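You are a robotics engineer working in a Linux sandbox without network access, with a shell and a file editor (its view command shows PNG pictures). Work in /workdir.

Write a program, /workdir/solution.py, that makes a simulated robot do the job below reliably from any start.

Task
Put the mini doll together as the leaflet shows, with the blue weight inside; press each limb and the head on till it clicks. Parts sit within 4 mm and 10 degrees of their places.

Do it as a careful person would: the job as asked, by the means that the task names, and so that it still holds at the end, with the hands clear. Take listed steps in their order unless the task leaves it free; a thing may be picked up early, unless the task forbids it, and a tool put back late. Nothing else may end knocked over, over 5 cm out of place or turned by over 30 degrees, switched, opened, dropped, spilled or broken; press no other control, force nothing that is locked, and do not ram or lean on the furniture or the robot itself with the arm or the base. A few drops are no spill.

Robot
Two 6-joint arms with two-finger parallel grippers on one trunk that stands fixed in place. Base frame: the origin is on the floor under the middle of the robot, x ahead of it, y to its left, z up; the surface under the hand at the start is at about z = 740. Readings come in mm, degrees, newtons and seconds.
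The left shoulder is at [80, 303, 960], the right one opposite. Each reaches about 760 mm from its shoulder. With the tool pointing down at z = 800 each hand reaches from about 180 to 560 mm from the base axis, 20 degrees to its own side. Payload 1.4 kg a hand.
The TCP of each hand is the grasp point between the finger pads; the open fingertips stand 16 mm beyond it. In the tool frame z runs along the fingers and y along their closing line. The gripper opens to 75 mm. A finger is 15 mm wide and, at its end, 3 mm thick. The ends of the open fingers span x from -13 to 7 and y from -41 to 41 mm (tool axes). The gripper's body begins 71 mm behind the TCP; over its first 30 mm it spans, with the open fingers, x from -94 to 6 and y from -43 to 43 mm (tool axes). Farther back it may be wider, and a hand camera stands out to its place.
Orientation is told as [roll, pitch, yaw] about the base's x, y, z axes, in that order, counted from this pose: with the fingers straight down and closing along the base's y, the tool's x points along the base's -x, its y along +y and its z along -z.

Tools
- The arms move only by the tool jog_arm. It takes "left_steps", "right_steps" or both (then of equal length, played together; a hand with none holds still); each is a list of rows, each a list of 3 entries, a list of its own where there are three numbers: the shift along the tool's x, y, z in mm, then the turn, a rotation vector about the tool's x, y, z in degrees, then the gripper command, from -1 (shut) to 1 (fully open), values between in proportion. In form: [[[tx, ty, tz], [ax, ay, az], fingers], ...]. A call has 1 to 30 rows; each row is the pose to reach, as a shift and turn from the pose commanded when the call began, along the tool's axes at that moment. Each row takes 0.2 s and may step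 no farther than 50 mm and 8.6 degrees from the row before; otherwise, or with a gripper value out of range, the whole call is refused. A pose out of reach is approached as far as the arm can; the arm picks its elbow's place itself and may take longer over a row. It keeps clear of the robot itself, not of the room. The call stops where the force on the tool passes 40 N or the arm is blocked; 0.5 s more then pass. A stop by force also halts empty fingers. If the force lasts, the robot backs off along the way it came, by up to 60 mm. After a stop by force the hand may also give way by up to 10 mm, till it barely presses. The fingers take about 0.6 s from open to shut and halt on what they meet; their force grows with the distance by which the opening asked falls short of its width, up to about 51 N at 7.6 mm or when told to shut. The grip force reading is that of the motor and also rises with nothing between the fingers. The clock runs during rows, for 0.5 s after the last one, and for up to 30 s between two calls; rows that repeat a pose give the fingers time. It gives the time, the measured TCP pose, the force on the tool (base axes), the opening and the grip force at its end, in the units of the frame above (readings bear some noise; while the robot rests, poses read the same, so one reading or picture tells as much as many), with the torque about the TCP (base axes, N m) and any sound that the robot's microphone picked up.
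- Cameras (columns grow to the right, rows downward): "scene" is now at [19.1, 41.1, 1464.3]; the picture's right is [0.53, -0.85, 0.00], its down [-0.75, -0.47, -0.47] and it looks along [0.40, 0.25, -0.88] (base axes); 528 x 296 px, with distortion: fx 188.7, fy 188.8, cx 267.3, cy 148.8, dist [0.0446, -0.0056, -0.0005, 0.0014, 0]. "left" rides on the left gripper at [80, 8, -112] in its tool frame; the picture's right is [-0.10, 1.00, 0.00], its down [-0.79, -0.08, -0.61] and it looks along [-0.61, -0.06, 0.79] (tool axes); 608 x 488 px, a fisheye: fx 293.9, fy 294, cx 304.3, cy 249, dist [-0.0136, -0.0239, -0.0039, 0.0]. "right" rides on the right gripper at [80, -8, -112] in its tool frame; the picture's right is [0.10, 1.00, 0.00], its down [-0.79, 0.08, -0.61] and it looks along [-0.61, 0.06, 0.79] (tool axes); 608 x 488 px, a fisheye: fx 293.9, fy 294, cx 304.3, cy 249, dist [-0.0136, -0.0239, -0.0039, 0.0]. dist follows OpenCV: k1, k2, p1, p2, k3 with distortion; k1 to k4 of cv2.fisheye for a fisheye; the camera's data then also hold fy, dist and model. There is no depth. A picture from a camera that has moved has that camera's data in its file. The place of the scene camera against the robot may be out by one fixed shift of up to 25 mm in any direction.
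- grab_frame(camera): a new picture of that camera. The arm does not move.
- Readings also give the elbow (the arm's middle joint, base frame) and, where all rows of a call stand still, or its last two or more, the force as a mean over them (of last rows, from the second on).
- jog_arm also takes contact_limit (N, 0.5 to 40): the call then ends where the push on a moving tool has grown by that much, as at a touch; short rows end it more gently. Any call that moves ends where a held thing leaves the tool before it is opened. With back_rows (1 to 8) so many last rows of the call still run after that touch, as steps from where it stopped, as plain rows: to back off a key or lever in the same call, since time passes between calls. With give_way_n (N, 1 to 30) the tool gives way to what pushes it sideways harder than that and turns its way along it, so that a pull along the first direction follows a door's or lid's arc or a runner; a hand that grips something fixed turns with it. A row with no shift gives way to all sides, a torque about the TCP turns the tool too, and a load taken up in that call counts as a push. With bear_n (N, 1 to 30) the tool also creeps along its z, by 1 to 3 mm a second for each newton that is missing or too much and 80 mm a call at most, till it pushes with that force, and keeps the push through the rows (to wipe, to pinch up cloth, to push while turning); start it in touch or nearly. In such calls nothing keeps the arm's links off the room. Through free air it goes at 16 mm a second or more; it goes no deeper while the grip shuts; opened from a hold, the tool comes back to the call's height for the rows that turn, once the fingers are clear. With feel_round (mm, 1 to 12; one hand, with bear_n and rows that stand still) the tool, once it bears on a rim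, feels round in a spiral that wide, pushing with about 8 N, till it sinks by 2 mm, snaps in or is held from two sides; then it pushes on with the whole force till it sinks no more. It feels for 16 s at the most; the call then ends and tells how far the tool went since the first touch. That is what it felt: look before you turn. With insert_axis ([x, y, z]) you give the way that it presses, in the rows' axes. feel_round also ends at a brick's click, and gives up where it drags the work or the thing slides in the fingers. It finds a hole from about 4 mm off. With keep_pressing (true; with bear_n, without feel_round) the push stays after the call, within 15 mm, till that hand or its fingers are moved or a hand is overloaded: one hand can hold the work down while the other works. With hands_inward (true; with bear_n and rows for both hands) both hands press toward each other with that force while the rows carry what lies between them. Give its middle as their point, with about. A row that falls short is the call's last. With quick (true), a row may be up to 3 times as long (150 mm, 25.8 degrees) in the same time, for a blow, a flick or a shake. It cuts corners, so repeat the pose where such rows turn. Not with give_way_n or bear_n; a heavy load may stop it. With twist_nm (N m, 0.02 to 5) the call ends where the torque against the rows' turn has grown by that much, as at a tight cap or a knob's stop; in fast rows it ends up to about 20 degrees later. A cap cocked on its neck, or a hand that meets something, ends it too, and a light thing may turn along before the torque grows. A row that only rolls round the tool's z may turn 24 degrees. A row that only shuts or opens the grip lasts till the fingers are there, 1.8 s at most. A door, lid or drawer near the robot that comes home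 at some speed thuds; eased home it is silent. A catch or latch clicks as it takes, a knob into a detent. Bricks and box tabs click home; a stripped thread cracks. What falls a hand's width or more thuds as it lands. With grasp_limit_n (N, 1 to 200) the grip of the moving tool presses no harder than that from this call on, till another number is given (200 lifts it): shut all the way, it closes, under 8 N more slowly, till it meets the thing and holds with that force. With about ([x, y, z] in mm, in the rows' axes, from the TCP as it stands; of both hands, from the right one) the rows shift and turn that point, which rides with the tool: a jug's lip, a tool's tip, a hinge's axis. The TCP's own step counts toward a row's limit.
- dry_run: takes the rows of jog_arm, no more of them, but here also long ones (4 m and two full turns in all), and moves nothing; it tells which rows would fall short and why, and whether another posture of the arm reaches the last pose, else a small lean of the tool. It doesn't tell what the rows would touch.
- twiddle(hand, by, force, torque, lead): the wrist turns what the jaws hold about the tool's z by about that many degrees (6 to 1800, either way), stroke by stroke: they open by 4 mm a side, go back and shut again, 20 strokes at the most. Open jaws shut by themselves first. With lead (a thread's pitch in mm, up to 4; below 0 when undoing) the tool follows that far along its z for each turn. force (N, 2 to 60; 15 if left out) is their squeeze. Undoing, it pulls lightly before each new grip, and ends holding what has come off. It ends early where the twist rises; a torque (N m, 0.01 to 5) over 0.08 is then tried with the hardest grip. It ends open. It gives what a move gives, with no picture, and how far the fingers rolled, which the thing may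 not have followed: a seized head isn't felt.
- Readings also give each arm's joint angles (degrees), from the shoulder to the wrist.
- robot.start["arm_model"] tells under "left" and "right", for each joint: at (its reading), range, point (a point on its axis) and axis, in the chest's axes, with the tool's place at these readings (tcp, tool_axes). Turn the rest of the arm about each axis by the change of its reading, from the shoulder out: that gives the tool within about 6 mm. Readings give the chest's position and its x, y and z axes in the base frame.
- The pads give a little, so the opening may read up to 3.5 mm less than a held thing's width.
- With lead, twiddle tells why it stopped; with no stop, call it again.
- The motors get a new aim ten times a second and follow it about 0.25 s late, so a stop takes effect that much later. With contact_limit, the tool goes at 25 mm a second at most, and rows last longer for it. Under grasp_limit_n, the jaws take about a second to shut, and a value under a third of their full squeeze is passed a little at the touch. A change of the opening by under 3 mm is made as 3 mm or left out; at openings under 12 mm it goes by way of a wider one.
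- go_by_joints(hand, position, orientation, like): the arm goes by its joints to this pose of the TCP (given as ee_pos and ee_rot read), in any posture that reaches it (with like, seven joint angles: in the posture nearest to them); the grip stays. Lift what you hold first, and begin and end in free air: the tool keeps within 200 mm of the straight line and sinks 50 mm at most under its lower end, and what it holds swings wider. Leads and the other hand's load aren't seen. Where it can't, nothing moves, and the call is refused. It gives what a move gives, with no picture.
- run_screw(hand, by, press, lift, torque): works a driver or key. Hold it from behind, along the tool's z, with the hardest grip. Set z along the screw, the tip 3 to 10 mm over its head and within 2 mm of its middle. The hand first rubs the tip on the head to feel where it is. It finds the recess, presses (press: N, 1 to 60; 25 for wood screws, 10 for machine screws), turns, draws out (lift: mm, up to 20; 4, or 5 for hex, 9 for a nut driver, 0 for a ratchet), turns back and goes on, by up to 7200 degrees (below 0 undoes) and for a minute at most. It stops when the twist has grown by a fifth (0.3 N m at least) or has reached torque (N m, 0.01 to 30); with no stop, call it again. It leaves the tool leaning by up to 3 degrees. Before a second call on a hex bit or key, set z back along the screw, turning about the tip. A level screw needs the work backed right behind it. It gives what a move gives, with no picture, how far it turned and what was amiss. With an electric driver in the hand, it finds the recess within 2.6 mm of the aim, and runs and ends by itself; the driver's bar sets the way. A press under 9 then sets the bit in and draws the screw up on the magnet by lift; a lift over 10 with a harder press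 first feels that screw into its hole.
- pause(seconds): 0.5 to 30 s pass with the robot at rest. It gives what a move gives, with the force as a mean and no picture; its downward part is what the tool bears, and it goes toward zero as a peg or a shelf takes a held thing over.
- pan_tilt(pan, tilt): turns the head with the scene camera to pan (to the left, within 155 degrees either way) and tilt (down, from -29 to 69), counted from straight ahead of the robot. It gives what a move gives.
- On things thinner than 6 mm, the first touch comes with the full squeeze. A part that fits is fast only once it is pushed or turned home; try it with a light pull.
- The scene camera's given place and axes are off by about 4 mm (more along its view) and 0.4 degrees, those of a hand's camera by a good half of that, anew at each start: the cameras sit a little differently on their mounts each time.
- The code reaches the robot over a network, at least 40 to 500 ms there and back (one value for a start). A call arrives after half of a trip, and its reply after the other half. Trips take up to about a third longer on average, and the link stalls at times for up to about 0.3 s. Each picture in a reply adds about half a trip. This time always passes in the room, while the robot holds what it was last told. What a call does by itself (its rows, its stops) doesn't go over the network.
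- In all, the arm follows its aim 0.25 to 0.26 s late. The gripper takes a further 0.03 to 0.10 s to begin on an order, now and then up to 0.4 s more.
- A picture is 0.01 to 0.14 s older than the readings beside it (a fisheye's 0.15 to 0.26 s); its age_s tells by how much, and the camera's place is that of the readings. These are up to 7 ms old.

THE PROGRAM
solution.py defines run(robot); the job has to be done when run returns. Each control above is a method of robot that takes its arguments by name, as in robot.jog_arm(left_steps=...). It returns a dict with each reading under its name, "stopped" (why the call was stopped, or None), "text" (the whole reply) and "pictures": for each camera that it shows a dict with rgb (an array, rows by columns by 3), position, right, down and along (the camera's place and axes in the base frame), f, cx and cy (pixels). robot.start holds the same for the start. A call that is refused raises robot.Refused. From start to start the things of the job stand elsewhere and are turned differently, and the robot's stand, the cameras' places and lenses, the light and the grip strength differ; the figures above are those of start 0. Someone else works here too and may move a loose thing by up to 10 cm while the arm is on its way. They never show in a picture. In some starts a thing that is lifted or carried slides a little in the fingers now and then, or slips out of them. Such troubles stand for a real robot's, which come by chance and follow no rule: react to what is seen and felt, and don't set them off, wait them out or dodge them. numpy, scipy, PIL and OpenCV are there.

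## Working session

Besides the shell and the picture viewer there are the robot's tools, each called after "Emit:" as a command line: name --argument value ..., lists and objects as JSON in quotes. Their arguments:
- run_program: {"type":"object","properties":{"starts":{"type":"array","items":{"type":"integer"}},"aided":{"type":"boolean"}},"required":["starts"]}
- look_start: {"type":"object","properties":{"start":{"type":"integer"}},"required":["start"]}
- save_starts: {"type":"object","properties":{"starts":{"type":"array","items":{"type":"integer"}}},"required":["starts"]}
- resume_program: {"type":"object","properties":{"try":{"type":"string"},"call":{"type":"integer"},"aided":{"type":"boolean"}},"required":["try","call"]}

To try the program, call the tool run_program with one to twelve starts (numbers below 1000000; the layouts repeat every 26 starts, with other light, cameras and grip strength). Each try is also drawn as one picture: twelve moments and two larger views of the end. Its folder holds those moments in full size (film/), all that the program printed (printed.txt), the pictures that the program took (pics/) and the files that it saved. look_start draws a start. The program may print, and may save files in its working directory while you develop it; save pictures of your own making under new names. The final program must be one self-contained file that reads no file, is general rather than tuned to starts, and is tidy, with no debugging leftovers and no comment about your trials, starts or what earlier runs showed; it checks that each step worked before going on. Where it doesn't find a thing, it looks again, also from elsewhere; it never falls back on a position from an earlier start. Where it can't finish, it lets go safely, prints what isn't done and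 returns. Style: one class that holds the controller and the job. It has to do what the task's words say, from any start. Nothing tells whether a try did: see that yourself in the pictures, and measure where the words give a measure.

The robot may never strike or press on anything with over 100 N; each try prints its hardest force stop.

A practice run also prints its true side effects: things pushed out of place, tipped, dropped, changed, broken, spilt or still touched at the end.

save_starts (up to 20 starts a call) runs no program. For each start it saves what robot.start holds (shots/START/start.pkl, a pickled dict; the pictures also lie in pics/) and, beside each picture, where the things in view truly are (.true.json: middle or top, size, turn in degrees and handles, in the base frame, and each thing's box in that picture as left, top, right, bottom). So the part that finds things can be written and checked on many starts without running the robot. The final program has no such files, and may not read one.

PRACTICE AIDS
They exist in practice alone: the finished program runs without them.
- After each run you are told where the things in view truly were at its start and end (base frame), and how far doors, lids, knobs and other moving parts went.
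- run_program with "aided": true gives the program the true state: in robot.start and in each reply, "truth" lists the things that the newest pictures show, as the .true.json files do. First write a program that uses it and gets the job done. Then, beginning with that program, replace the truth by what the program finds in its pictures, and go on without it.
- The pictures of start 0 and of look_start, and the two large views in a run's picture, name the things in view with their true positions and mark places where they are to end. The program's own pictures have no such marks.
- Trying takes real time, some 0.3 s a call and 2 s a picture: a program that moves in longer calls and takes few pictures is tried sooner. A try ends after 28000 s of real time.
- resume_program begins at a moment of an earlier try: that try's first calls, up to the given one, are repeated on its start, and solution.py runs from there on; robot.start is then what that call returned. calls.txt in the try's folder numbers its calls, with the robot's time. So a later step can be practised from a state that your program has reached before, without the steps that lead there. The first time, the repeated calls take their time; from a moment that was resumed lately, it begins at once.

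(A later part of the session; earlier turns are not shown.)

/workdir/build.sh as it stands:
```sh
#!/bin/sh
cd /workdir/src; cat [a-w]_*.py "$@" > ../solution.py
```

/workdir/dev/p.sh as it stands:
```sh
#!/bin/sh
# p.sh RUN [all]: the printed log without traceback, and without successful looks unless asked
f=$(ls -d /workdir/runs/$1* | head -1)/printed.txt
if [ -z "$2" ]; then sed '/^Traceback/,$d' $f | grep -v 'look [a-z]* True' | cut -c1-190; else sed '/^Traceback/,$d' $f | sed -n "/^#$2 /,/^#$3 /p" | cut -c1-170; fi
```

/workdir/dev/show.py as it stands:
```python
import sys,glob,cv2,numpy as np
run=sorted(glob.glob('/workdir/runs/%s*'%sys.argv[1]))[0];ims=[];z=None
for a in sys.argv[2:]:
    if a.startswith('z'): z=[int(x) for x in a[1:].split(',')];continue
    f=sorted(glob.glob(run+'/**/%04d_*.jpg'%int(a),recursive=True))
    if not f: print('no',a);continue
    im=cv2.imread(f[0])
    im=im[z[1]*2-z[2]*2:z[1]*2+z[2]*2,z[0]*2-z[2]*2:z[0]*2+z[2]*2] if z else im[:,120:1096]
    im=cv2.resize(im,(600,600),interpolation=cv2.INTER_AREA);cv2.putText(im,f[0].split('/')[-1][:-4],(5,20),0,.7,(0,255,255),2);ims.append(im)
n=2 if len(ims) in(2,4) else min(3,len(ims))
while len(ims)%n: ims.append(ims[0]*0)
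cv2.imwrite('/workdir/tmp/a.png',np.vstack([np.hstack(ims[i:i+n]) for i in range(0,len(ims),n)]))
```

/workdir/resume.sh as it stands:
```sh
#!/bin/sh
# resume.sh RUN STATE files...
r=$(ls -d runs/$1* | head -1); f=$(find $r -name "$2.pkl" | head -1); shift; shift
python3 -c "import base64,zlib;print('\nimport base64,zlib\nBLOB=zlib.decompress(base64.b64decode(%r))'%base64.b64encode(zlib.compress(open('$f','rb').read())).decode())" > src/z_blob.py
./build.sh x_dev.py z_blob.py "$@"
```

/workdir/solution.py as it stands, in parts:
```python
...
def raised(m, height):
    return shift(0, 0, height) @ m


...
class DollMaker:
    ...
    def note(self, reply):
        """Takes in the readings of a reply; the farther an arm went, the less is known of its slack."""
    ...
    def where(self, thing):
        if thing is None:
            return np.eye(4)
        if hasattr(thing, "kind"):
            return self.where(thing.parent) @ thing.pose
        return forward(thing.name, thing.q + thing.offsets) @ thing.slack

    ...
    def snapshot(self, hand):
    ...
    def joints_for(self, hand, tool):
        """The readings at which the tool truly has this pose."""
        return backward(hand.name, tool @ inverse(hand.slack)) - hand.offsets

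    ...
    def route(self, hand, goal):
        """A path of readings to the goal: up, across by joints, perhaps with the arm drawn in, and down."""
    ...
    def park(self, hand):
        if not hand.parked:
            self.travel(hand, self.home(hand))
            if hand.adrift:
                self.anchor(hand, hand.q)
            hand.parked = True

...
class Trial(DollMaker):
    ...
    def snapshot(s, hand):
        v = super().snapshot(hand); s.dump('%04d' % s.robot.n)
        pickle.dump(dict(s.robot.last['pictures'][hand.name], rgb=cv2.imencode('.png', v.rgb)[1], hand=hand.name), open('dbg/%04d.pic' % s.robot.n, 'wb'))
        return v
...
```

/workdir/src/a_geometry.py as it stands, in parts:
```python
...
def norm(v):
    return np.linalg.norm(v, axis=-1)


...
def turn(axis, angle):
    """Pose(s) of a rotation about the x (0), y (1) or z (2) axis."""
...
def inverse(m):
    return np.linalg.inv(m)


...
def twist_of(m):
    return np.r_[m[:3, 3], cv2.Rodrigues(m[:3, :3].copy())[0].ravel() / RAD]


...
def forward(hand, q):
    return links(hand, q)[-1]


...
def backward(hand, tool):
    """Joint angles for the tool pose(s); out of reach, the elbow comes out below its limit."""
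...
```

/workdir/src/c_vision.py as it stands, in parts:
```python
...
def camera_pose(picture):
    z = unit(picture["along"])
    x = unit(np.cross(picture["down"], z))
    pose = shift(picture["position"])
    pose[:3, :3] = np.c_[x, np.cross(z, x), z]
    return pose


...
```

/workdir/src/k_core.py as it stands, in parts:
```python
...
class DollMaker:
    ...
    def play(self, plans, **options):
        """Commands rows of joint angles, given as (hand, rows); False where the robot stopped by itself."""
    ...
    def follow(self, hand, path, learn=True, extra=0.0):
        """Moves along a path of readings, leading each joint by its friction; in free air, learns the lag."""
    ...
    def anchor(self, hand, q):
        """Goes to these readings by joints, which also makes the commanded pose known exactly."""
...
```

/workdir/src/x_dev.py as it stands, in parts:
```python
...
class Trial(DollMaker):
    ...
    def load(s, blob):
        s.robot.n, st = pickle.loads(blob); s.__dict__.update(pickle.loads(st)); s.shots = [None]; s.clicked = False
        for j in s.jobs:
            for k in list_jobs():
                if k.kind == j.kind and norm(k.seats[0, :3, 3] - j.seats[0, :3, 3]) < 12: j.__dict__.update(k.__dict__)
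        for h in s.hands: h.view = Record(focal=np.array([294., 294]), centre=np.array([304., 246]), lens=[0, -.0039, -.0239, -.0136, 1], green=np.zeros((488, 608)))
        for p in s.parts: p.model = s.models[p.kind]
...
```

```bash
cd /workdir; dev/p.sh 036_start24 434 460; grep -E '^43[3-9] |^44[0-2] ' runs/036_start24/dbg/follow.txt | cut -c1-260; sed -n '434,441p' runs/036_start24/calls.txt | cut -c1-250; python3 dev/show.py 036_start24 437 441 443 460
```

```text
#434 look left True torso:0.79/122/0 head:0.98/191/0 leg:0.97/160/0 leg:0.98/178/0 lefta:0.93/114/0 right:0.95/156/0 sooth:0.97/52/0
#434 done head [ 0.37 -0.32 -0.63 -0.15 -0.52  0.04]
#434 JOB soother
#434 PICK left soother at [590.6  109.4  740.85   0.06   0.51   0.5 ] tilt -24
#437 FORGET soother
#437 FOUND soother [623.  91. 740.  -0.  -0.   0.] merit 0.94
#437 look left True !torso:0.09/142/0 !head:0.17/186/0 !leg:0.18/63/0 !right:0.27/121/0 sooth:0.99/99/8
Setback: no room to take the soother
#437 RECOVER [('assemble', 2137), ('assemble', 1931), ('pick', 2121), ('pick', 1773), ('grip', 1751)]
#439 STOPPED stopped in row 9 (left hand): the force on the tool passed its limit at 40 N (the readings are from after the stop); the commanded pose is now the measured o
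#439 PICK left soother at [623.43  91.2  740.5   -0.08  -0.03   0.11] tilt 32
#441 FORGET soother
#441 FOUND soother [613. 101. 740.  -0.  -0.  -0.] merit 0.90
#441 look left True sooth:0.90/91/0
#443 FORGET soother
#443 FOUND soother [603. 106. 740.   0.   0.  -0.] merit 0.86
#443 look left True sooth:0.83/108/0
#445 look left True sooth:0.80/108/0
#447 look left True sooth:0.63/117/0
#453 settle left False 6 [-3.36  1.05 -7.65  0.86  1.37  0.15] bias [-0.04 -0.03 -0.25 -0.31 -0.08  0.05] band [0.18 0.76 0.47 0.66 0.42 0.38]
Setback: the fingers missed the soother
#454 RECOVER [('prepare', 2129), ('prepare', 1724), ('restage', 1648), ('move', 1629), ('pick', 2121), ('pick', 1773), ('grip', 1757)]
#458 JOB soother
#458 PICK left soother at [600.57 104.71 739.88  -0.     0.02   0.03] tilt -32
#460 FORGET soother
433 0 1 12 22.531 36.15 79.88 48.662 75.033 -59.53 22.505 36.483 79.991 48.502 74.692 -59.367 22.531 34.657 62.842 67.193 75.033 -59.53 22.495 35.271 62.222 67.61 74.955 -59.477 22.479 34.26 63.0 67.036 74.997 -59.64
435 1 1 18 69.518 24.21 93.978 41.954 145.813 72.393 69.453 24.624 93.412 41.78 146.014 72.189 -22.097 -0.76 92.153 75.298 90.665 -1.763 -22.042 -0.951 91.99 75.292 90.781 -1.696 -21.624 -1.082 91.979 74.577 90.943 -1.379
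436 0 1 11 22.481 34.323 62.899 67.073 74.997 -59.637 22.495 35.271 62.222 67.61 74.955 -59.477 32.8 68.796 35.125 60.994 112.428 -103.064 32.764 67.547 35.551 60.349 112.349 -103.011 32.668 69.635 36.593 60.936 112.079 -102.856
439 0 1 12 32.656 68.837 36.436 60.262 112.058 -102.792 32.764 67.547 35.551 60.349 112.349 -103.011 32.656 71.208 12.801 81.525 112.058 -102.792 32.679 69.259 34.31 63.005 111.898 -102.781 32.679 69.259 34.31 63.005 111.898 -102.781
440 0 1 16 32.679 69.259 34.31 63.005 111.898 -102.781 32.679 69.259 34.31 63.005 111.898 -102.781 19.597 63.169 39.198 39.269 75.944 -21.365 19.561 62.913 39.007 39.182 75.866 -21.312 19.77 61.885 38.885 40.501 76.345 -21.651
442 0 1 6 19.77 61.885 38.885 40.501 76.345 -21.651 19.561 62.913 39.007 39.182 75.866 -21.312 19.046 61.92 52.324 27.792 75.326 -22.486 19.01 62.747 52.635 27.16 75.248 -22.433 19.269 61.105 51.579 28.934 75.699 -22.122
434 763.7 s grab_frame
435 769.3 s jog_arm
436 774.0 s jog_arm
437 774.2 s grab_frame
438 776.4 s pause
439 778.8 s jog_arm
440 785.4 s jog_arm
441 785.6 s grab_frame
```

View /workdir/tmp/a.png

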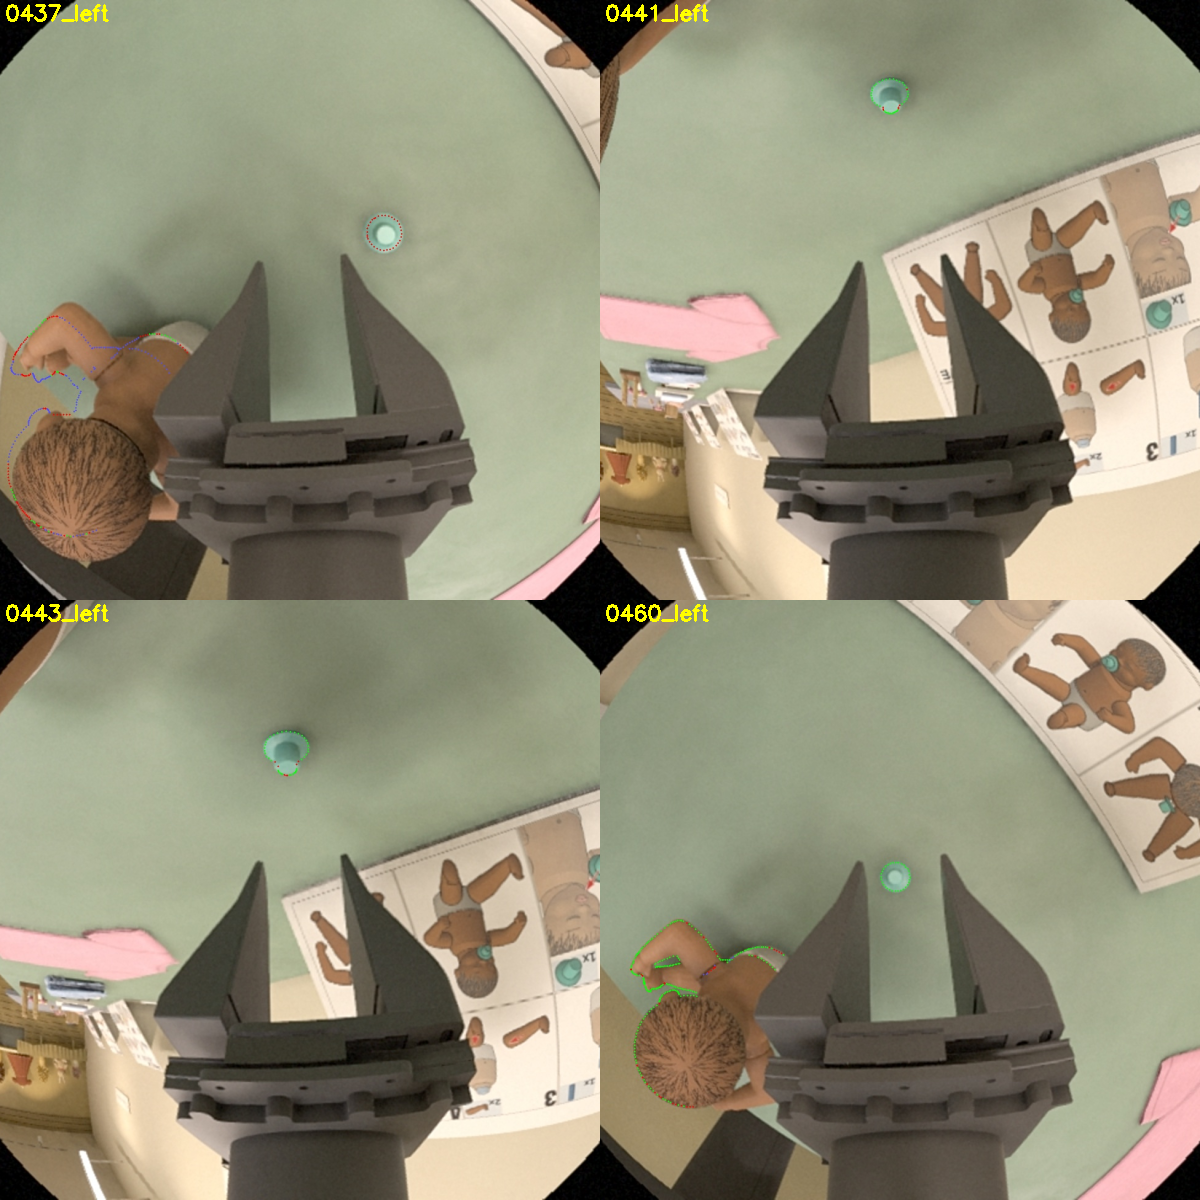

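```bash
cd /workdir/dev; export OMP_NUM_THREADS=1 OPENBLAS_NUM_THREADS=1; cat > t40.py <<'EOF'
from off import *
rows=[]
for d in sorted(glob.glob('/workdir/runs/03[0-6]*')):
    F={int(l.split()[0]):np.array(l.split(),float) for l in open(d+'/dbg/follow.txt')}
    for f in sorted(glob.glob(d+'/dbg/[0-9]*.pkl')):
        n=int(f[-8:-4])
        st=pickle.loads(pickle.loads(open(f,'rb').read())[1])
        if n-1 in F:
            r=F[n-1]; h=st['hands'][int(r[1])]; q=r[-6:]
            rows.append((np.abs(h.q-q).max(),h.q[2],norm(h.force),r[3],d[-11:],n,norm(forward(h.name,h.q)[:3,3]-forward(h.name,q)[:3,3])))
a=np.array([r[:4] for r in rows]); print(len(a),np.percentile(a[:,0],[50,75,90,95,98,99,100]))
for r in sorted(rows,key=lambda r:-r[0])[:25]: print(np.round(r[:4],2),r[4:])
for lo in (18,25,30,35,40,50,60,80,100):
    k=(a[:,1]>=lo)&(a[:,1]<lo*1.2)
    if k.any(): print(lo,k.sum(),np.percentile(a[k,2],[50,90,100]))
EOF
python3 t40.py
```

```text
1035 [0. 0. 0. 0. 0. 0. 0.]
[ 0.   32.24  1.21 23.  ] ('/036_start0', 42, np.float64(0.006162950005018273))
[  0.   156.55   1.4    9.  ] ('036_start24', 493, np.float64(0.0025029948178753444))
[ 0.   53.44  1.48  5.  ] ('/036_start8', 295, np.float64(0.007127421215769056))
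[  0.   155.71   3.24  12.  ] ('036_start24', 506, np.float64(0.008957528278491434))
[ 0.   90.27  3.87  5.  ] ('036_start24', 334, np.float64(0.00036701607287308106))
[ 0.   64.72  4.14  6.  ] ('031_start10', 96, np.float64(0.004123891992668974))
[ 0.   79.81  1.44  5.  ] ('/036_start4', 105, np.float64(0.0038862339666824075))
[ 0.   94.74  4.05  7.  ] ('036_start24', 360, np.float64(0.005087584061567586))
[ 0.   76.47  1.3   5.  ] ('/036_start8', 101, np.float64(0.003996745373368803))
[ 0.   97.03  6.2   9.  ] ('/036_start0', 614, np.float64(0.002533482482717637))
[ 0.   94.25  1.43  9.  ] ('030_start10', 8, np.float64(0.0009724093844654621))
[ 0.   54.57  1.35  5.  ] ('/036_start1', 250, np.float64(0.00582364217795539))
[ 0.   92.17  1.92  5.  ] ('/036_start0', 141, np.float64(0.004001964285885136))
[ 0.   92.07  1.45  8.  ] ('036_start24', 249, np.float64(0.003279092889213935))
[ 0.   85.73  1.36 12.  ] ('/036_start4', 302, np.float64(0.005158157739729783))
[ 0.   76.7   3.91 12.  ] ('/036_start4', 577, np.float64(0.003281448244099227))
[ 0.   46.57  5.29  6.  ] ('036_start24', 462, np.float64(0.003395518259132436))
[ 0.   59.93  2.85 17.  ] ('/036_start8', 445, np.float64(0.005380312253540976))
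[ 0.   79.49  1.62 12.  ] ('/036_start0', 433, np.float64(0.0026341874899243082))
[ 0.   99.62  0.41 16.  ] ('/036_start1', 562, np.float64(0.0024948238482703357))
[  0.   113.2    1.11   5.  ] ('031_start10', 106, np.float64(0.005099687736472562))
[ 0.   86.79  1.49  5.  ] ('/036_start0', 420, np.float64(0.004740766463464591))
[  0.   124.21   0.65  20.  ] ('/036_start1', 527, np.float64(0.0030785387103050396))
[ 0.   51.7   1.28  5.  ] ('/036_start1', 246, np.float64(0.00479608665174551))
[  0.   100.05   1.63   7.  ] ('035_start10', 345, np.float64(0.003150802376952904))
18 3 [1.65 3.39 3.82]
25 10 [3.38 5.56 8.05]
30 18 [2.87 7.15 9.64]
35 35 [ 2.55  7.25 11.05]
40 56 [1.98 5.22 7.74]
50 103 [1.95 4.31 6.23]
60 146 [2.32 4.69 6.5 ]
80 238 [1.8  3.74 4.99]
100 109 [1.75 3.31 8.39]
```

```bash
cd /workdir/dev; export OMP_NUM_THREADS=1 OPENBLAS_NUM_THREADS=1; cat > t41.py <<'EOF'
from off import *
rows=[]
for d in sorted(glob.glob('/workdir/runs/03[0-6]*')):
    M={}
    for f in sorted(glob.glob(d+'/dbg/[0-9]*.pic')):
        n=int(f[-8:-4]); p=pickle.load(open(f,'rb'))
        st=pickle.loads(pickle.loads(open(f[:-4]+'.pkl','rb').read())[1]); h=st['hands'][p['hand']=='right']
        m=inverse(forward(h.name,h.q))@camera_pose(p)
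        if h.name not in M: M[h.name]=m
        t=twist_of(inverse(M[h.name])@m)
        rows.append((norm(t[:3]),norm(t[3:]),h.q[2],p.get('age_s',0),d[-11:],n))
print({k:v for k,v in p.items() if k!='rgb'})
a=np.array([r[:4] for r in rows]); print(len(a),np.percentile(a[:,:2],[50,75,90,95,98,99,100],axis=0).T)
for r in sorted(rows,key=lambda r:-r[0])[:25]: print(np.round(r[:4],2),r[4:])
EOF
python3 t41.py
```

```text
{'position': array([301.6, 176.4, 850.9]), 'right': array([0.03, 1.  , 0.06]), 'down': array([-0.11, -0.06,  0.99]), 'along': array([ 0.99, -0.04,  0.11]), 'f': 293.9, 'cx': 304.3, 'cy': 249.0, 'fy': 294.0, 'dist': array([-0.01, -0.02, -0.  ,  0.  ]), 'model': 'fisheye', 'age_s': 0.244, 'hand': 'right'}
1827 [[0.87 1.24 1.57 1.76 1.97 2.12 2.73]
 [0.13 0.18 0.22 0.25 0.28 0.3  0.48]]
[ 2.73  0.2  36.59  0.17] ('036_start24', 437)
[ 2.51  0.26 80.46  0.17] ('/036_start8', 474)
[ 2.46  0.25 36.41  0.16] ('/036_start8', 250)
[ 2.42  0.26 80.46  0.18] ('/036_start8', 470)
[ 2.42  0.25 80.46  0.17] ('/036_start8', 472)
[ 2.4   0.48 31.82  0.2 ] ('035_start10', 447)
[ 2.33  0.26 80.56  0.17] ('/036_start8', 466)
[ 2.24  0.22 79.09  0.15] ('/036_start8', 160)
[ 2.22  0.21 84.51  0.16] ('/036_start8', 508)
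[ 2.22  0.24 78.7   0.16] ('/036_start8', 158)
[ 2.21  0.29 81.92  0.16] ('/036_start8', 358)
[ 2.2   0.27 84.02  0.17] ('/036_start8', 373)
[ 2.14  0.23 84.47  0.18] ('/036_start8', 515)
[ 2.13  0.3  78.25  0.16] ('/036_start8', 356)
[ 2.13  0.27 79.07  0.18] ('/036_start8', 163)
[ 2.13  0.21 84.51  0.16] ('/036_start8', 506)
[ 2.13  0.22 84.47  0.18] ('/036_start8', 511)
[ 2.13  0.22 84.47  0.17] ('/036_start8', 513)
[  2.12   0.17 152.13   0.16] ('036_start24', 752)
[ 2.12  0.27 84.68  0.17] ('/036_start8', 494)
[ 2.11  0.26 84.68  0.15] ('/036_start8', 490)
[ 2.11  0.27 84.68  0.18] ('/036_start8', 492)
[ 2.09  0.27 78.96  0.16] ('/036_start8', 172)
[ 2.08  0.28 83.9   0.23] ('/036_start1', 162)
[ 2.08  0.3  18.09  0.18] ('/036_start8', 310)
```

```bash
cd /workdir; ls runs/036_start24/dbg/P* | tr '\n' ' '; cat > src/x_e.py <<'EOF'


def run(robot):
    s = Trial(robot)
    h = s.hands[0]
    def show(t):
        r = s.robot.last
        print(t, r.get('clock'), r['left_joint angles'], h.q, r['left_contact_force'], r['left_elbow'])
    s.park(s.hands[1])
    h.asked = 32
    goal = forward('left', np.array([32.8, 68.796, 35.125, 60.994, 112.428, -103.064]) + h.offsets) @ h.slack
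    path = s.route(h, goal); print(path)
    s.follow(h, path); show('after')
    s.snapshot(h)
    print({k: v for k, v in s.robot.last.items() if k != 'pictures'})
    for k in range(3):
        s.note(s.robot.pause(seconds=0.5)); show('pause')
        s.snapshot(h)
    for q3 in (33, 30, 27, 24, 21):
        s.follow(h, s.joints_for(h, raised(s.where(h), np.array([1.]))) * 0 + np.array([32.8, 68.796 - .2 * (35 - q3), q3, 60.994 + (35 - q3), 112.428, -103.064])); show('q3 %d' % q3)
EOF
./resume.sh 036_start24 P0434 x_e.py; tail -3 solution.py | cut -c1-100
```

```text
runs/036_start24/dbg/P0028.pkl runs/036_start24/dbg/P0057.pkl runs/036_start24/dbg/P0103.pkl runs/036_start24/dbg/P0164.pkl runs/036_start24/dbg/P0229.pkl runs/036_start24/dbg/P0326.pkl runs/036_start24/dbg/P0387.pkl runs/036_start24/dbg/P0434.pkl runs/036_start24/dbg/P0439.pkl runs/036_start24/dbg/P0458.pkl runs/036_start24/dbg/P0578.pkl runs/036_start24/dbg/P0596.pkl runs/036_start24/dbg/P0618.pkl runs/036_start24/dbg/P0632.pkl runs/036_start24/dbg/P0663.pkl runs/036_start24/dbg/P0682.pkl runs/036_start24/dbg/P0702.pkl runs/036_start24/dbg/P0719.pkl         s.snapshot(h)
    for q3 in (33, 30, 27, 24, 21):
        s.follow(h, s.joints_for(h, raised(s.where(h), np.array([1.]))) * 0 + np.array([32.8, 68.796
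```

Emit:
resume_program --try "036_start24" --call 434 --aided true

```text
start 24: the program ran to its end; ended at 786 s after 14 calls; force stops 3, the hardest at 40 N; side effects: none; picture: runs/037_start24/film.png
truly, at the start (base frame, mm): mini doll torso middle [467.0, 152.0, 788.0], turned 142.0 degrees; body weight middle [395.0, 305.0, 781.0], turned 37.0 degrees; mini doll leg middle [470.0, 241.0, 758.0], turned 7.0 degrees; mini doll leg middle [507.0, -59.0, 758.0], turned 11.0 degrees; mini doll arm middle [583.0, 308.0, 750.0], turned -146.0 degrees; mini doll arm middle [487.0, 19.0, 750.0], turned 169.0 degrees; mini doll head middle [594.0, 211.0, 774.0], turned -48.0 degrees; magnetic soother middle [621.0, 91.0, 748.0], turned -9.0 degrees; pink baby t-shirt middle [583.0, -450.0, 742.0], its own corners (two of the hem, then the upper outer ends) [[416.0, -603.0, 742.0], [388.0, -335.0, 745.0], [649.0, -233.0, 743.0], [693.0, -649.0, 743.0]], the middle of its top edge [743.0, -433.0, 742.0], 100% lying open
truly, at the end (base frame, mm): mini doll torso middle [489.0, 127.0, 788.0], turned -115.0 degrees; mini doll leg middle [445.0, 182.0, 760.0], turned 71.0 degrees; mini doll leg middle [419.0, 125.0, 760.0], turned -96.0 degrees; mini doll arm middle [483.0, 181.0, 809.0], turned 169.0 degrees; mini doll arm middle [444.0, 97.0, 810.0], turned 141.0 degrees; mini doll head middle [486.0, 128.0, 862.0], turned -115.0 degrees; magnetic soother middle [621.0, 91.0, 748.0], turned -9.0 degrees; leaflet middle [870.0, 121.0, 873.0], turned -103.0 degrees; pink baby t-shirt middle [583.0, -450.0, 742.0], its own corners (two of the hem, then the upper outer ends) [[416.0, -603.0, 742.0], [388.0, -335.0, 745.0], [649.0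, -233.0, 743.0], [693.0, -649.0, 743.0]], the middle of its top edge [743.0, -433.0, 742.0], 100% lying open
0, 822.0]}, {'name': 'mini doll head', 'centre': [486.0, 128.0, 862.0], 'size': [61.0, 64.0, 68.0], 'yaw': -115.0, 'tilt': 0, 'foot_top_z': [828.0, 896.0]}, {'name': 'magnetic soother', 'centre': [621.0, 91.0, 748.0], 'size': [21.0, 21.0, 15.0], 'yaw': -9.0, 'tilt': 0, 'foot_top_z': [740.0, 755.0]}, {'name': 'leaflet', 'centre': [870.0, 121.0, 873.0], 'size': [420.0, 193.0, 265.0], 'yaw': -103.0, 'tilt': 0, 'foot_top_z': [740.0, 1005.0]}, {'name': 'pink baby t-shirt', 'centre': [583.0, -450.0, 742.0], 'corners': [[416.0, -603.0, 742.0], [693.0, -649.0, 743.0], [649.0, -233.0, 743.0], [388.0, -335.0, 745.0]], 'top_z': 748.0, 'own_corners': [[416.0, -603.0, 742.0], [388.0, -335.0, 745.0], [649.0, -233.0, 743.0], [693.0, -649.0, 743.0]], 'lies_open': 1.0, 'neck': [743.0, -433.0, 742.0]}]}
pause 775.3 [32.7, 69.2, 0.0, 36.2, 60.6, 112.2, -102.8] [  32.69   69.27   36.07   60.74  112.25 -102.76] [5.3, -4.1, -0.6] [285.0, 156.0, 1054.1]
pause 776.8 [32.7, 69.2, 0.0, 36.2, 60.6, 112.2, -102.8] [  32.7    69.3    35.97   60.82  112.25 -102.75] [5.8, -2.5, -0.5] [284.1, 156.1, 1053.9]
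pause 778.3 [32.7, 69.1, 0.0, 36.3, 60.6, 112.2, -102.8] [  32.69   69.06   36.41   60.5   112.22 -102.79] [5.4, -3.9, -0.7] [284.1, 156.1, 1053.9]
q3 33 780.0 [32.9, 66.9, 0.0, 33.9, 62.5, 112.5, -102.8] [  32.89   66.86   33.99   62.43  112.5  -102.77] [-2.7, 1.8, -1.1] [281.0, 157.0, 1064.1]
q3 30 781.3 [32.6, 66.1, 0.0, 34.2, 64.2, 112.2, -103.2] [  32.63   66.07   34.29   64.19  112.16 -103.15] [-12.3, 7.3, -2.7] [280.0, 158.9, 1066.9]
#446 STOPPED stopped in row 3 (left hand): the force on the tool passed its limit at 40 N (the readings are from after the stop); the commanded pose is now the measured one
q3 27 782.7 [32.7, 66.5, 0.0, 35.9, 66.0, 112.4, -102.9] [  32.75   66.41   36.18   65.83  112.38 -102.87] [1.6, -0.7, -0.8] [279.9, 158.0, 1064.9]
#447 STOPPED stopped in row 4 (left hand): the force on the tool passed its limit at 40 N (the readings are from after the stop); the commanded pose is now the measured one
q3 24 784.3 [32.8, 65.0, 0.0, 33.6, 66.2, 112.5, -103.0] [  32.83   65.08   33.29   66.35  112.52 -103.05] [5.8, -4.1, 0.1] [277.9, 159.0, 1072.1]
#448 STOPPED stopped in row 3 (left hand): the force on the tool passed its limit at 40 N (the readings are from after the stop); the commanded pose is now the measured one
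q3 21 785.8 [32.7, 62.5, 0.0, 34.2, 63.9, 112.4, -103.3] [  32.69   62.45   34.18   63.98  112.36 -103.34] [2.2, -1.7, -0.9] [274.0, 163.1, 1082.0]
```

```bash
cd /workdir; grep -v "'name'" runs/037_start24/printed.txt | cut -c1-200 | head -30; grep "'name'" runs/037_start24/printed.txt | cut -c1-600; dev/p.sh 036_start24 | grep -e PICK -e PUT -e FOUND -e ' put ' | head -30 | cut -c1-120; ls runs/037_start24/film
```

```text
[[  22.5    34.31   62.9    67.08   75.    -59.62]
 [  23.9    39.15   57.9    67.32   80.11  -65.54]
 [  25.31   44.     52.9    67.56   85.21  -71.47]
 [  26.71   48.84   47.91   67.8    90.31  -77.39]
 [  28.12   53.68   42.91   68.04   95.42  -83.32]
 [  29.52   58.53   37.91   68.28  100.52  -89.24]
 [  30.93   63.37   32.92   68.52  105.62  -95.17]
 [  32.33   68.21   27.92   68.75  110.73 -101.09]
 [  32.8    69.83   26.25   68.83  112.43 -103.06]
 [  32.8    69.83   26.25   68.83  112.43 -103.06]
 [  32.8    68.8    35.13   60.99  112.43 -103.06]]
after 773.7 [32.7, 69.5, 0.0, 36.2, 61.3, 112.2, -102.8] [  32.68   69.63   35.9    61.48  112.18 -102.73] [6.0, -3.3, -1.0] [284.9, 156.0, 1052.9]
pause 775.3 [32.7, 69.2, 0.0, 36.2, 60.6, 112.2, -102.8] [  32.69   69.27   36.07   60.74  112.25 -102.76] [5.3, -4.1, -0.6] [285.0, 156.0, 1054.1]
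pause 776.8 [32.7, 69.2, 0.0, 36.2, 60.6, 112.2, -102.8] [  32.7    69.3    35.97   60.82  112.25 -102.75] [5.8, -2.5, -0.5] [284.1, 156.1, 1053.9]
pause 778.3 [32.7, 69.1, 0.0, 36.3, 60.6, 112.2, -102.8] [  32.69   69.06   36.41   60.5   112.22 -102.79] [5.4, -3.9, -0.7] [284.1, 156.1, 1053.9]
q3 33 780.0 [32.9, 66.9, 0.0, 33.9, 62.5, 112.5, -102.8] [  32.89   66.86   33.99   62.43  112.5  -102.77] [-2.7, 1.8, -1.1] [281.0, 157.0, 1064.1]
q3 30 781.3 [32.6, 66.1, 0.0, 34.2, 64.2, 112.2, -103.2] [  32.63   66.07   34.29   64.19  112.16 -103.15] [-12.3, 7.3, -2.7] [280.0, 158.9, 1066.9]
#446 STOPPED stopped in row 3 (left hand): the force on the tool passed its limit at 40 N (the readings are from after the stop); the commanded pose is now the measured one
q3 27 782.7 [32.7, 66.5, 0.0, 35.9, 66.0, 112.4, -102.9] [  32.75   66.41   36.18   65.83  112.38 -102.87] [1.6, -0.7, -0.8] [279.9, 158.0, 1064.9]
#447 STOPPED stopped in row 4 (left hand): the force on the tool passed its limit at 40 N (the readings are from after the stop); the commanded pose is now the measured one
q3 24 784.3 [32.8, 65.0, 0.0, 33.6, 66.2, 112.5, -103.0] [  32.83   65.08   33.29   66.35  112.52 -103.05] [5.8, -4.1, 0.1] [277.9, 159.0, 1072.1]
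#448 STOPPED stopped in row 3 (left hand): the force on the tool passed its limit at 40 N (the readings are from after the stop); the commanded pose is now the measured one
q3 21 785.8 [32.7, 62.5, 0.0, 34.2, 63.9, 112.4, -103.3] [  32.69   62.45   34.18   63.98  112.36 -103.34] [2.2, -1.7, -0.9] [274.0, 163.1, 1082.0]
{'stopped': None, 'text': 'taken', 'taken': '', 'truth': [{'name': 'mini doll torso', 'centre': [489.0, 127.0, 788.0], 'size': [58.0, 50.0, 96.0], 'yaw': -115.0, 'tilt': 0, 'foot_top_z': [740.0, 836.0]}, {'name': 'body weight', 'centre': [488.0, 127.0, 805.0], 'size': [21.0, 21.0, 82.0], 'yaw': -78.0, 'tilt': 0, 'foot_top_z': [764.0, 846.0]}, {'name': 'mini doll leg', 'centre': [445.0, 182.0, 760.0], 'size': [36.0, 27.0, 82.0], 'yaw': 71.0, 'tilt': 90, 'foot_top_z': [742.0, 777.0]}, {'name': 'mini doll leg', 'centre': [419.0, 125.0, 760.0], 'size': [36.0, 27.0, 82.0], 'yaw': -96.0, 'tilt': 90,
#8 FOUND head [ 603.  265.  740.    0.    0. -140.] merit 0.95
#8 FOUND weight [389. 337. 740.   0.  -0.   0.] merit 0.92
#8 FOUND right arm [609. 355. 752.  -7.  -3. 129.] merit 0.90
#8 FOUND torso [476. 192. 740.   0.  -0.  58.] merit 0.83
#8 FOUND leg [ 510.  285.  754.   -0.   -0. -175.] merit 0.89
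#10 FOUND left arm [495.  68. 752.   6.   1. -96.] merit 0.82
#10 FOUND leg [ 537.  -21.  754.   -0.   -0. -171.] merit 0.81
#12 FOUND soother [602. 126. 740.   0.  -0.  -0.] merit 0.93
#28 PICK left torso at [439.78 169.31 741.03   0.24   0.26  53.44] tilt 24
#40 PUT [454.31 155.21 740.     0.     0.   170.86]
#57 put [-1.83  0.28  0.72 -0.22 -0.27  0.39]
#57 PICK left weight at [359.73 321.14 741.05   0.07  -0.02   0.8 ] tilt 16
#103 PICK right leg at [ 525.7   -34.99  753.08   -0.52   -1.53 -173.67] tilt 48
#164 PICK left leg at [ 476.58  256.16  753.84   -1.42   -0.04 -178.51] tilt 48
#229 PICK left right arm at [575.08 319.   752.46  -5.68  -2.47 124.78] tilt 48
#326 PICK right left arm at [482.27  52.67 751.69   5.07   0.39 -98.93] tilt 48
#387 PICK left head at [ 561.19  230.4   740.02   -0.44    0.43 -135.99] tilt 16
#434 PICK left soother at [590.6  109.4  740.85   0.06   0.51   0.5 ] tilt -24
#437 FOUND soother [623.  91. 740.  -0.  -0.   0.] merit 0.94
#439 PICK left soother at [623.43  91.2  740.5   -0.08  -0.03   0.11] tilt 32
#441 FOUND soother [613. 101. 740.  -0.  -0.  -0.] merit 0.90
#443 FOUND soother [603. 106. 740.   0.   0.  -0.] merit 0.86
#458 PICK left soother at [600.57 104.71 739.88  -0.     0.02   0.03] tilt -32
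#460 FOUND soother [593. 111. 740.   0.   0.  -0.] merit 0.96
#578 PICK left soother at [421.87 154.39 958.6  -98.75  -6.14  92.23] tilt 64
#579 PUT [443.99 276.69 740.     0.     0.   167.01]
#596 put [7.81 3.42 0.73 0.19 0.33 0.09]
#596 PICK left soother at [435.61 275.11 740.73  -0.45   0.33 167.1 ] tilt -16
#618 PICK left soother at [420.7  156.17 912.13 -74.24 -46.94  55.08] tilt 71
#618 PUT [437.03 276.68 740.     0.     0.   104.59]
00_0s.png
01_23s.png
02_73s.png
03_98s.png
04_130s.png
05_186s.png
06_236s.png
07_338s.png
08_419s.png
09_518s.png
10_709s.png
11_786s.png
```

View /workdir/runs/037_start24/film.png

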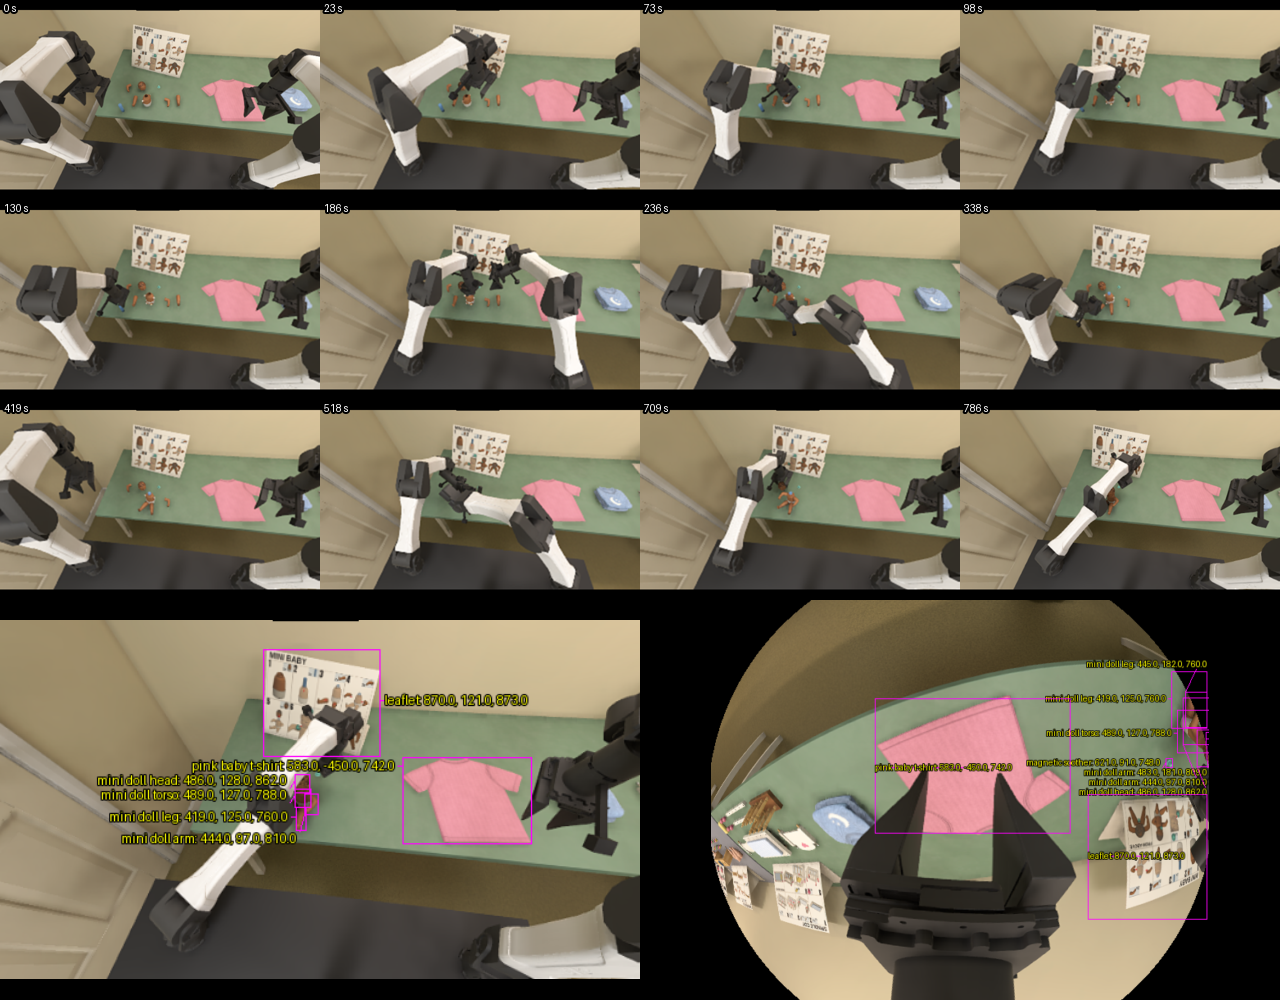

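```bash
cd /workdir; python3 - <<'EOF'
import numpy as np,glob
np.set_printoptions(precision=1,suppress=True,linewidth=200)
for l in open('runs/037_start24/dbg/follow.txt'):
    r=np.array(l.split(),float); print(r[:4],'goal',r[16:22],'cmd',r[22:28],'got',r[28:])
print()
for d in sorted(glob.glob('runs/0[23]*')):
    try: f=open(d+'/dbg/follow.txt')
    except: continue
    for l in f:
        r=np.array(l.split(),float)
        if len(r)==34 and r[18]<34: print(d[5:],r[:4],'goal',r[16:22],'miss',r[28:]-r[16:22])
EOF
python3 -c "
import pickle
s=pickle.load(open('/workdir/shots/24/start.pkl','rb'));print(s['arm_model']['left'])" | cut -c1-1500
```

```text
[435.   1.   1.  18.] goal [-22.1  -0.8  92.2  75.3  90.7  -1.8] cmd [-22.   -1.   92.   75.3  90.8  -1.7] got [-21.7  -1.1  92.2  74.6  90.8  -1.4]
[436.   0.   1.  11.] goal [  32.8   68.8   35.1   61.   112.4 -103.1] cmd [  32.8   67.5   35.6   60.3  112.3 -103. ] got [  32.7   69.6   35.9   61.5  112.2 -102.7]
[444.   0.   1.   1.] goal [  32.8   68.4   33.    63.   112.4 -103.1] cmd [  32.9   67.    32.3   63.4  112.8 -103.4] got [  32.9   66.9   34.    62.4  112.5 -102.8]
[445.   0.   1.   1.] goal [  32.8   67.8   30.    66.   112.4 -103.1] cmd [  32.6   68.7   29.2   66.5  111.9 -103.5] got [  32.6   66.1   34.3   64.2  112.2 -103.2]
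[446.   0.   1.   1.] goal [  32.8   67.2   27.    69.   112.4 -103.1] cmd [  32.8   66.4   36.2   65.8  112.4 -102.9] got [  32.8   66.4   36.2   65.8  112.4 -102.9]
[447.   0.   1.   1.] goal [  32.8   66.6   24.    72.   112.4 -103.1] cmd [  32.8   65.1   33.3   66.4  112.5 -103. ] got [  32.8   65.1   33.3   66.4  112.5 -103. ]
[448.   0.   1.   1.] goal [  32.8   66.    21.    75.   112.4 -103.1] cmd [  32.7   62.4   34.2   64.   112.4 -103.3] got [  32.7   62.4   34.2   64.   112.4 -103.3]

030_start10 [46.  1.  1. 11.] goal [ 42.6  65.7  28.8  60.7  65.2 -51.9] miss [ 0.2  1.1 -0.2  0.5  0.4  0.3]
030_start10 [59.  1.  1. 12.] goal [ 42.3  72.5  14.8  67.3  65.  -52. ] miss [ 0.1 -3.4 11.3 -3.8 -0.2 -0.1]
030_start10 [62.  0.  1. 15.] goal [ 15.3  58.1  34.   81.5  74.5 -71.7] miss [-0.1 -0.4  1.2 -0.9  0.2  0.3]
031_start10 [29.  1.  1. 15.] goal [50.9 63.2 33.5 46.4 97.9  8. ] miss [-0.1 -0.8  1.8 -0.9 -0.1 -0.2]
035_start10 [386.   0.   1.  17.] goal [  1.8  67.1  26.7  78.4  58.1 -77.5] miss [ 0.2  0.1 -0.3  0.2  0.5  0.3]
035_start10 [401.   0.   1.  12.] goal [  1.7  65.4  30.7  75.9  58.4 -77.2] miss [-0.  -0.5  0.7 -0.4  0.  -0. ]
035_start10 [403.   0.   1.  18.] goal [ 7.5 63.6 32.  67.5 93.7 15.9] miss [-0.2 -0.6  0.3 -0.3 -0.3 -0.4]
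035_start10 [446.   1.   1.  23.] goal [  33.8   71.4   30.7   66.   114.  -107.3] miss [-0.   0.5  1.1  0.5 -0.2  0.2]
036_start0 [41.  0.  1. 23.] goal [ 42.6  64.2  32.7  55.2  75.6 -28.1] miss [-0.2  0.2 -0.4  0.6  0.4  0.3]
036_start0 [56.  0.  1. 12.] goal [ 42.6  65.3  29.8  56.4  75.3 -27.9] miss [-0.1  0.1  0.2 -0.3  0.1 -0. ]
036_start0 [302.   1.   1.  15.] goal [ 28.5  72.   28.4  50.1  46.3 -53.7] miss [ 0.1  0.7 -2.   0.7  0.3  0.4]
036_start0 [438.   1.   1.  23.] goal [ 52.8  67.4  25.   65.9 101.6  32.8] miss [-0.1  1.8 -4.7  2.2 -0.4 -0.5]
036_start1 [68.  0.  1. 15.] goal [ 22.9  62.3  14.  100.4  84.2 -44.3] miss [  0.2   0.2   4.1 -12.6  -0.    0.3]
036_start1 [71.  0.  1.  5.] goal [ 21.8  62.4  14.7  98.4  82.  -50. ] miss [  0.1   0.6   5.6 -11.3  -0.1  -0. ]
036_start1 [333.   0.   1.  15.] goal [ 32.1  67.4  29.3  85.4  72.7 -93.1] miss [-0.1  1.1 -1.5  0.8  0.2 -0. ]
036_start1 [348.   0.   1.  12.] goal [ 32.2  67.4  29.6  84.3  72.6 -92.6] miss [-0.1  0.2  0.8 -0.5  0.  -0.1]
036_start1 [448.   1.   1.   6.] goal [ 35.4  71.5  27.8  40.3 102.4  15.6] miss [-0.1  1.3 -2.3  1.4 -0.1 -0.5]
036_start1 [479.   0.   1.  31.] goal [ 41.8  74.7  23.9  79.4 112.7 -98.2] miss [ 0.1  0.8 -0.6  0.5 -0.3  0.2]
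036_start1 [481.   0.   1.   5.] goal [ 41.8  79.9  22.9  76.1 112.6 -95.4] miss [ 0.   3.  -7.9  3.8 -0.3 -0.2]
036_start1 [484.   0.   1.  12.] goal [ 41.8  74.1  13.8  89.3 112.3 -95.7] miss [-0.1  0.2  3.3 -0.8 -0.  -0.2]
036_start16 [90.  0.  1. 23.] goal [ 27.9  55.5  13.4 103.7  76.5 -68. ] miss [  0.   -8.8  35.9 -27.2  -0.   -0.1]
036_start24 [439.   0.   1.  12.] goal [  32.7   71.2   12.8   81.5  112.1 -102.8] miss [  0.   -1.9  21.5 -18.5  -0.2   0. ]
036_start4 [74.  0.  1. 13.] goal [ 40.2  56.5  31.4  62.3  65.3 -32.7] miss [-0.2 -0.   0.1  0.3  0.3  0.3]
036_start4 [357.   0.   1.  15.] goal [ 41.7  77.5  13.6  85.8  82.9 -26.6] miss [ 0.1  2.7  4.8  0.8 -0.2  0.1]
036_start4 [361.   0.   1.  16.] goal [ 43.1  78.4  13.8  82.9  85.9 -24.2] miss [-0.7 -0.7  2.1  0.1 -1.  -0.6]
036_start4 [364.   0.   1.  12.] goal [ 41.3  67.8  13.8  94.1  84.8 -26.1] miss [ 0.2  0.   2.7 -5.4  0.1 -0. ]
036_start4 [517.   0.   1.  12.] goal [ 27.8  67.9  30.6  71.9 117.1  64.4] miss [-0.2  1.4 -1.7  0.7 -0.4 -0.2]
036_start8 [240.   0.   1.  15.] goal [  6.6  74.2  24.2  62.9  45.6 -60.6] miss [-0.1 -0.7  1.1 -0.8  0.   0.2]
036_start8 [242.   0.   1.   5.] goal [  6.7  75.9  30.6  54.9  45.3 -60.8] miss [-0.2 -0.1  0.9 -0.7 -0.  -0.3]
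036_start8 [244.   0.   1.   5.] goal [  6.7  77.4  33.6  50.5  45.3 -60.8] miss [-0.1 -0.1  0.  -0.4 -0.1 -0.1]
036_start8 [309.   0.   1.  18.] goal [ 17.5  78.   13.2  69.   56.8 -58.1] miss [ 0.1 -0.3  4.9  0.1  0.2  0.5]
036_start8 [311.   0.   1.   4.] goal [ 17.4  77.9  26.   56.4  56.9 -58.4] miss [-0.1 -0.3  1.1 -0.4 -0.2  0.1]
036_start8 [313.   0.   1.   4.] goal [ 17.3  78.2  30.5  51.1  56.9 -58. ] miss [ 0.1  0.1  0.9 -0.6  0.2  0. ]
036_start8 [314.   0.   0.   3.] goal [ 17.4  77.9  31.4  50.5  57.2 -58.2] miss [-0.1  0.1 -0.2  0.1 -0.1 -0.2]
036_start8 [315.   0.   0.   4.] goal [ 17.3  79.2  31.5  49.2  56.9 -58. ] miss [ 0.  -0.2 -0.8  0.4 -0.5  0.2]
036_start8 [319.   0.   1.  12.] goal [ 17.4  78.1  13.3  67.8  56.5 -57.8] miss [-0.1 -0.1  1.5  2.5 -0.  -0.1]
036_start8 [405.   0.   1.  14.] goal [37.4 67.7 24.3 73.2 93.8 15.2] miss [-0.1 -0.1  0.6 -0.5 -0.2 -0. ]
036_start8 [487.   1.   1.   7.] goal [ 61.5  79.2  13.2  64.  139.9  59.3] miss [-0.1 -0.8  8.9 -1.4 -0.1 -0.1]
036_start8 [489.   1.   0.  31.] goal [ 60.7  79.4  13.2  62.7 139.6  57.9] miss [ 0.1 -0.7  4.5  0.4  0.2  0.1]
037_start24 [444.   0.   1.   1.] goal [  32.8   68.4   33.    63.   112.4 -103.1] miss [ 0.1 -1.5  1.  -0.6  0.1  0.3]
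037_start24 [445.   0.   1.   1.] goal [  32.8   67.8   30.    66.   112.4 -103.1] miss [-0.2 -1.7  4.3 -1.8 -0.3 -0.1]
037_start24 [446.   0.   1.   1.] goal [  32.8   67.2   27.    69.   112.4 -103.1] miss [-0.  -0.8  9.2 -3.2 -0.   0.2]
037_start24 [447.   0.   1.   1.] goal [  32.8   66.6   24.    72.   112.4 -103.1] miss [ 0.  -1.5  9.3 -5.6  0.1  0. ]
037_start24 [448.   0.   1.   1.] goal [  32.8   66.    21.    75.   112.4 -103.1] miss [ -0.1  -3.5  13.2 -11.   -0.1  -0.3]
{'at': [-9.39, -0.82, 0.0, 97.19, 83.37, 89.64, -10.07], 'range': [[-148.0, 173.0], [-88.0, 118.0], [0.0, 0.0], [2.0, 175.0], [-88.0, 88.0], [2.0, 178.0], [-118.0, 118.0]], 'point': [[60.0, 300.0, -40.9], [79.7, 303.2, 0.0], [79.7, 303.2, 0.0], [76.0, 302.6, 264.0], [322.8, 343.4, 296.4], [362.1, 350.0, 222.6], [323.3, 343.3, 187.1]], 'axis': [[0.0, 0.0, -1.0], [-0.1632, 0.9866, 0.0], [0.0, 0.0, 0.0], [-0.1632, 0.9866, 0.0], [-0.1632, 0.9866, 0.0], [0.9866, 0.1632, 0.0045], [-0.0055, 0.0055, 1.0]], 'slides': [False, False, False, False, False, False, False], 'tcp': [280.0, 343.1, 55.9], 'tool_axes': [[-0.9999, 0.0119, -0.0056], [0.0119, 0.9999, -0.0054], [0.0055, -0.0055, -1.0]]}
```

```bash
cd /workdir; cat > src/x_e.py <<'EOF'


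def run(robot):
    s = Trial(robot)
    h = s.hands[0]
    def show(t):
        r = s.robot.last
        print(t, r.get('clock'), r['left_joint angles'], 'cmd', backward('left', h.command), r['left_contact_force'], r['left_torque'], 'radial', twist_of(inverse(turn(2, -h.q[0]) @ forward('left', h.q))@turn(2, -h.q[0]) @ h.command)[:3])
    s.park(s.hands[1])
    h.asked = 32
    s.follow(h, np.linspace(h.q, [22.5, 34, 63, 67, 90, -60], 4))
    s.anchor(h, h.q); show('anchor')
    for q1, q5, q6 in ((32.8, 90, -60), (10, 112.4, -103), (32.8, 112.4, -103)):
        s.follow(h, np.linspace(h.q, [q1, 50, 60, 60, q5, q6], 8))
        for q3 in (45, 38, 33, 29, 25):
            q = np.array([q1, 66, q3, 96 - q3, q5, q6])
            ok = s.play([(h, np.vstack([np.linspace(backward('left', h.command), q, 6), q, q]))]); show('q3 %d' % q3)
            if not ok: break
        s.snapshot(h)
        s.note(s.robot.grab_frame(camera='scene'))
EOF
./resume.sh 036_start24 P0434 x_e.py
```

```text
(no output)
```

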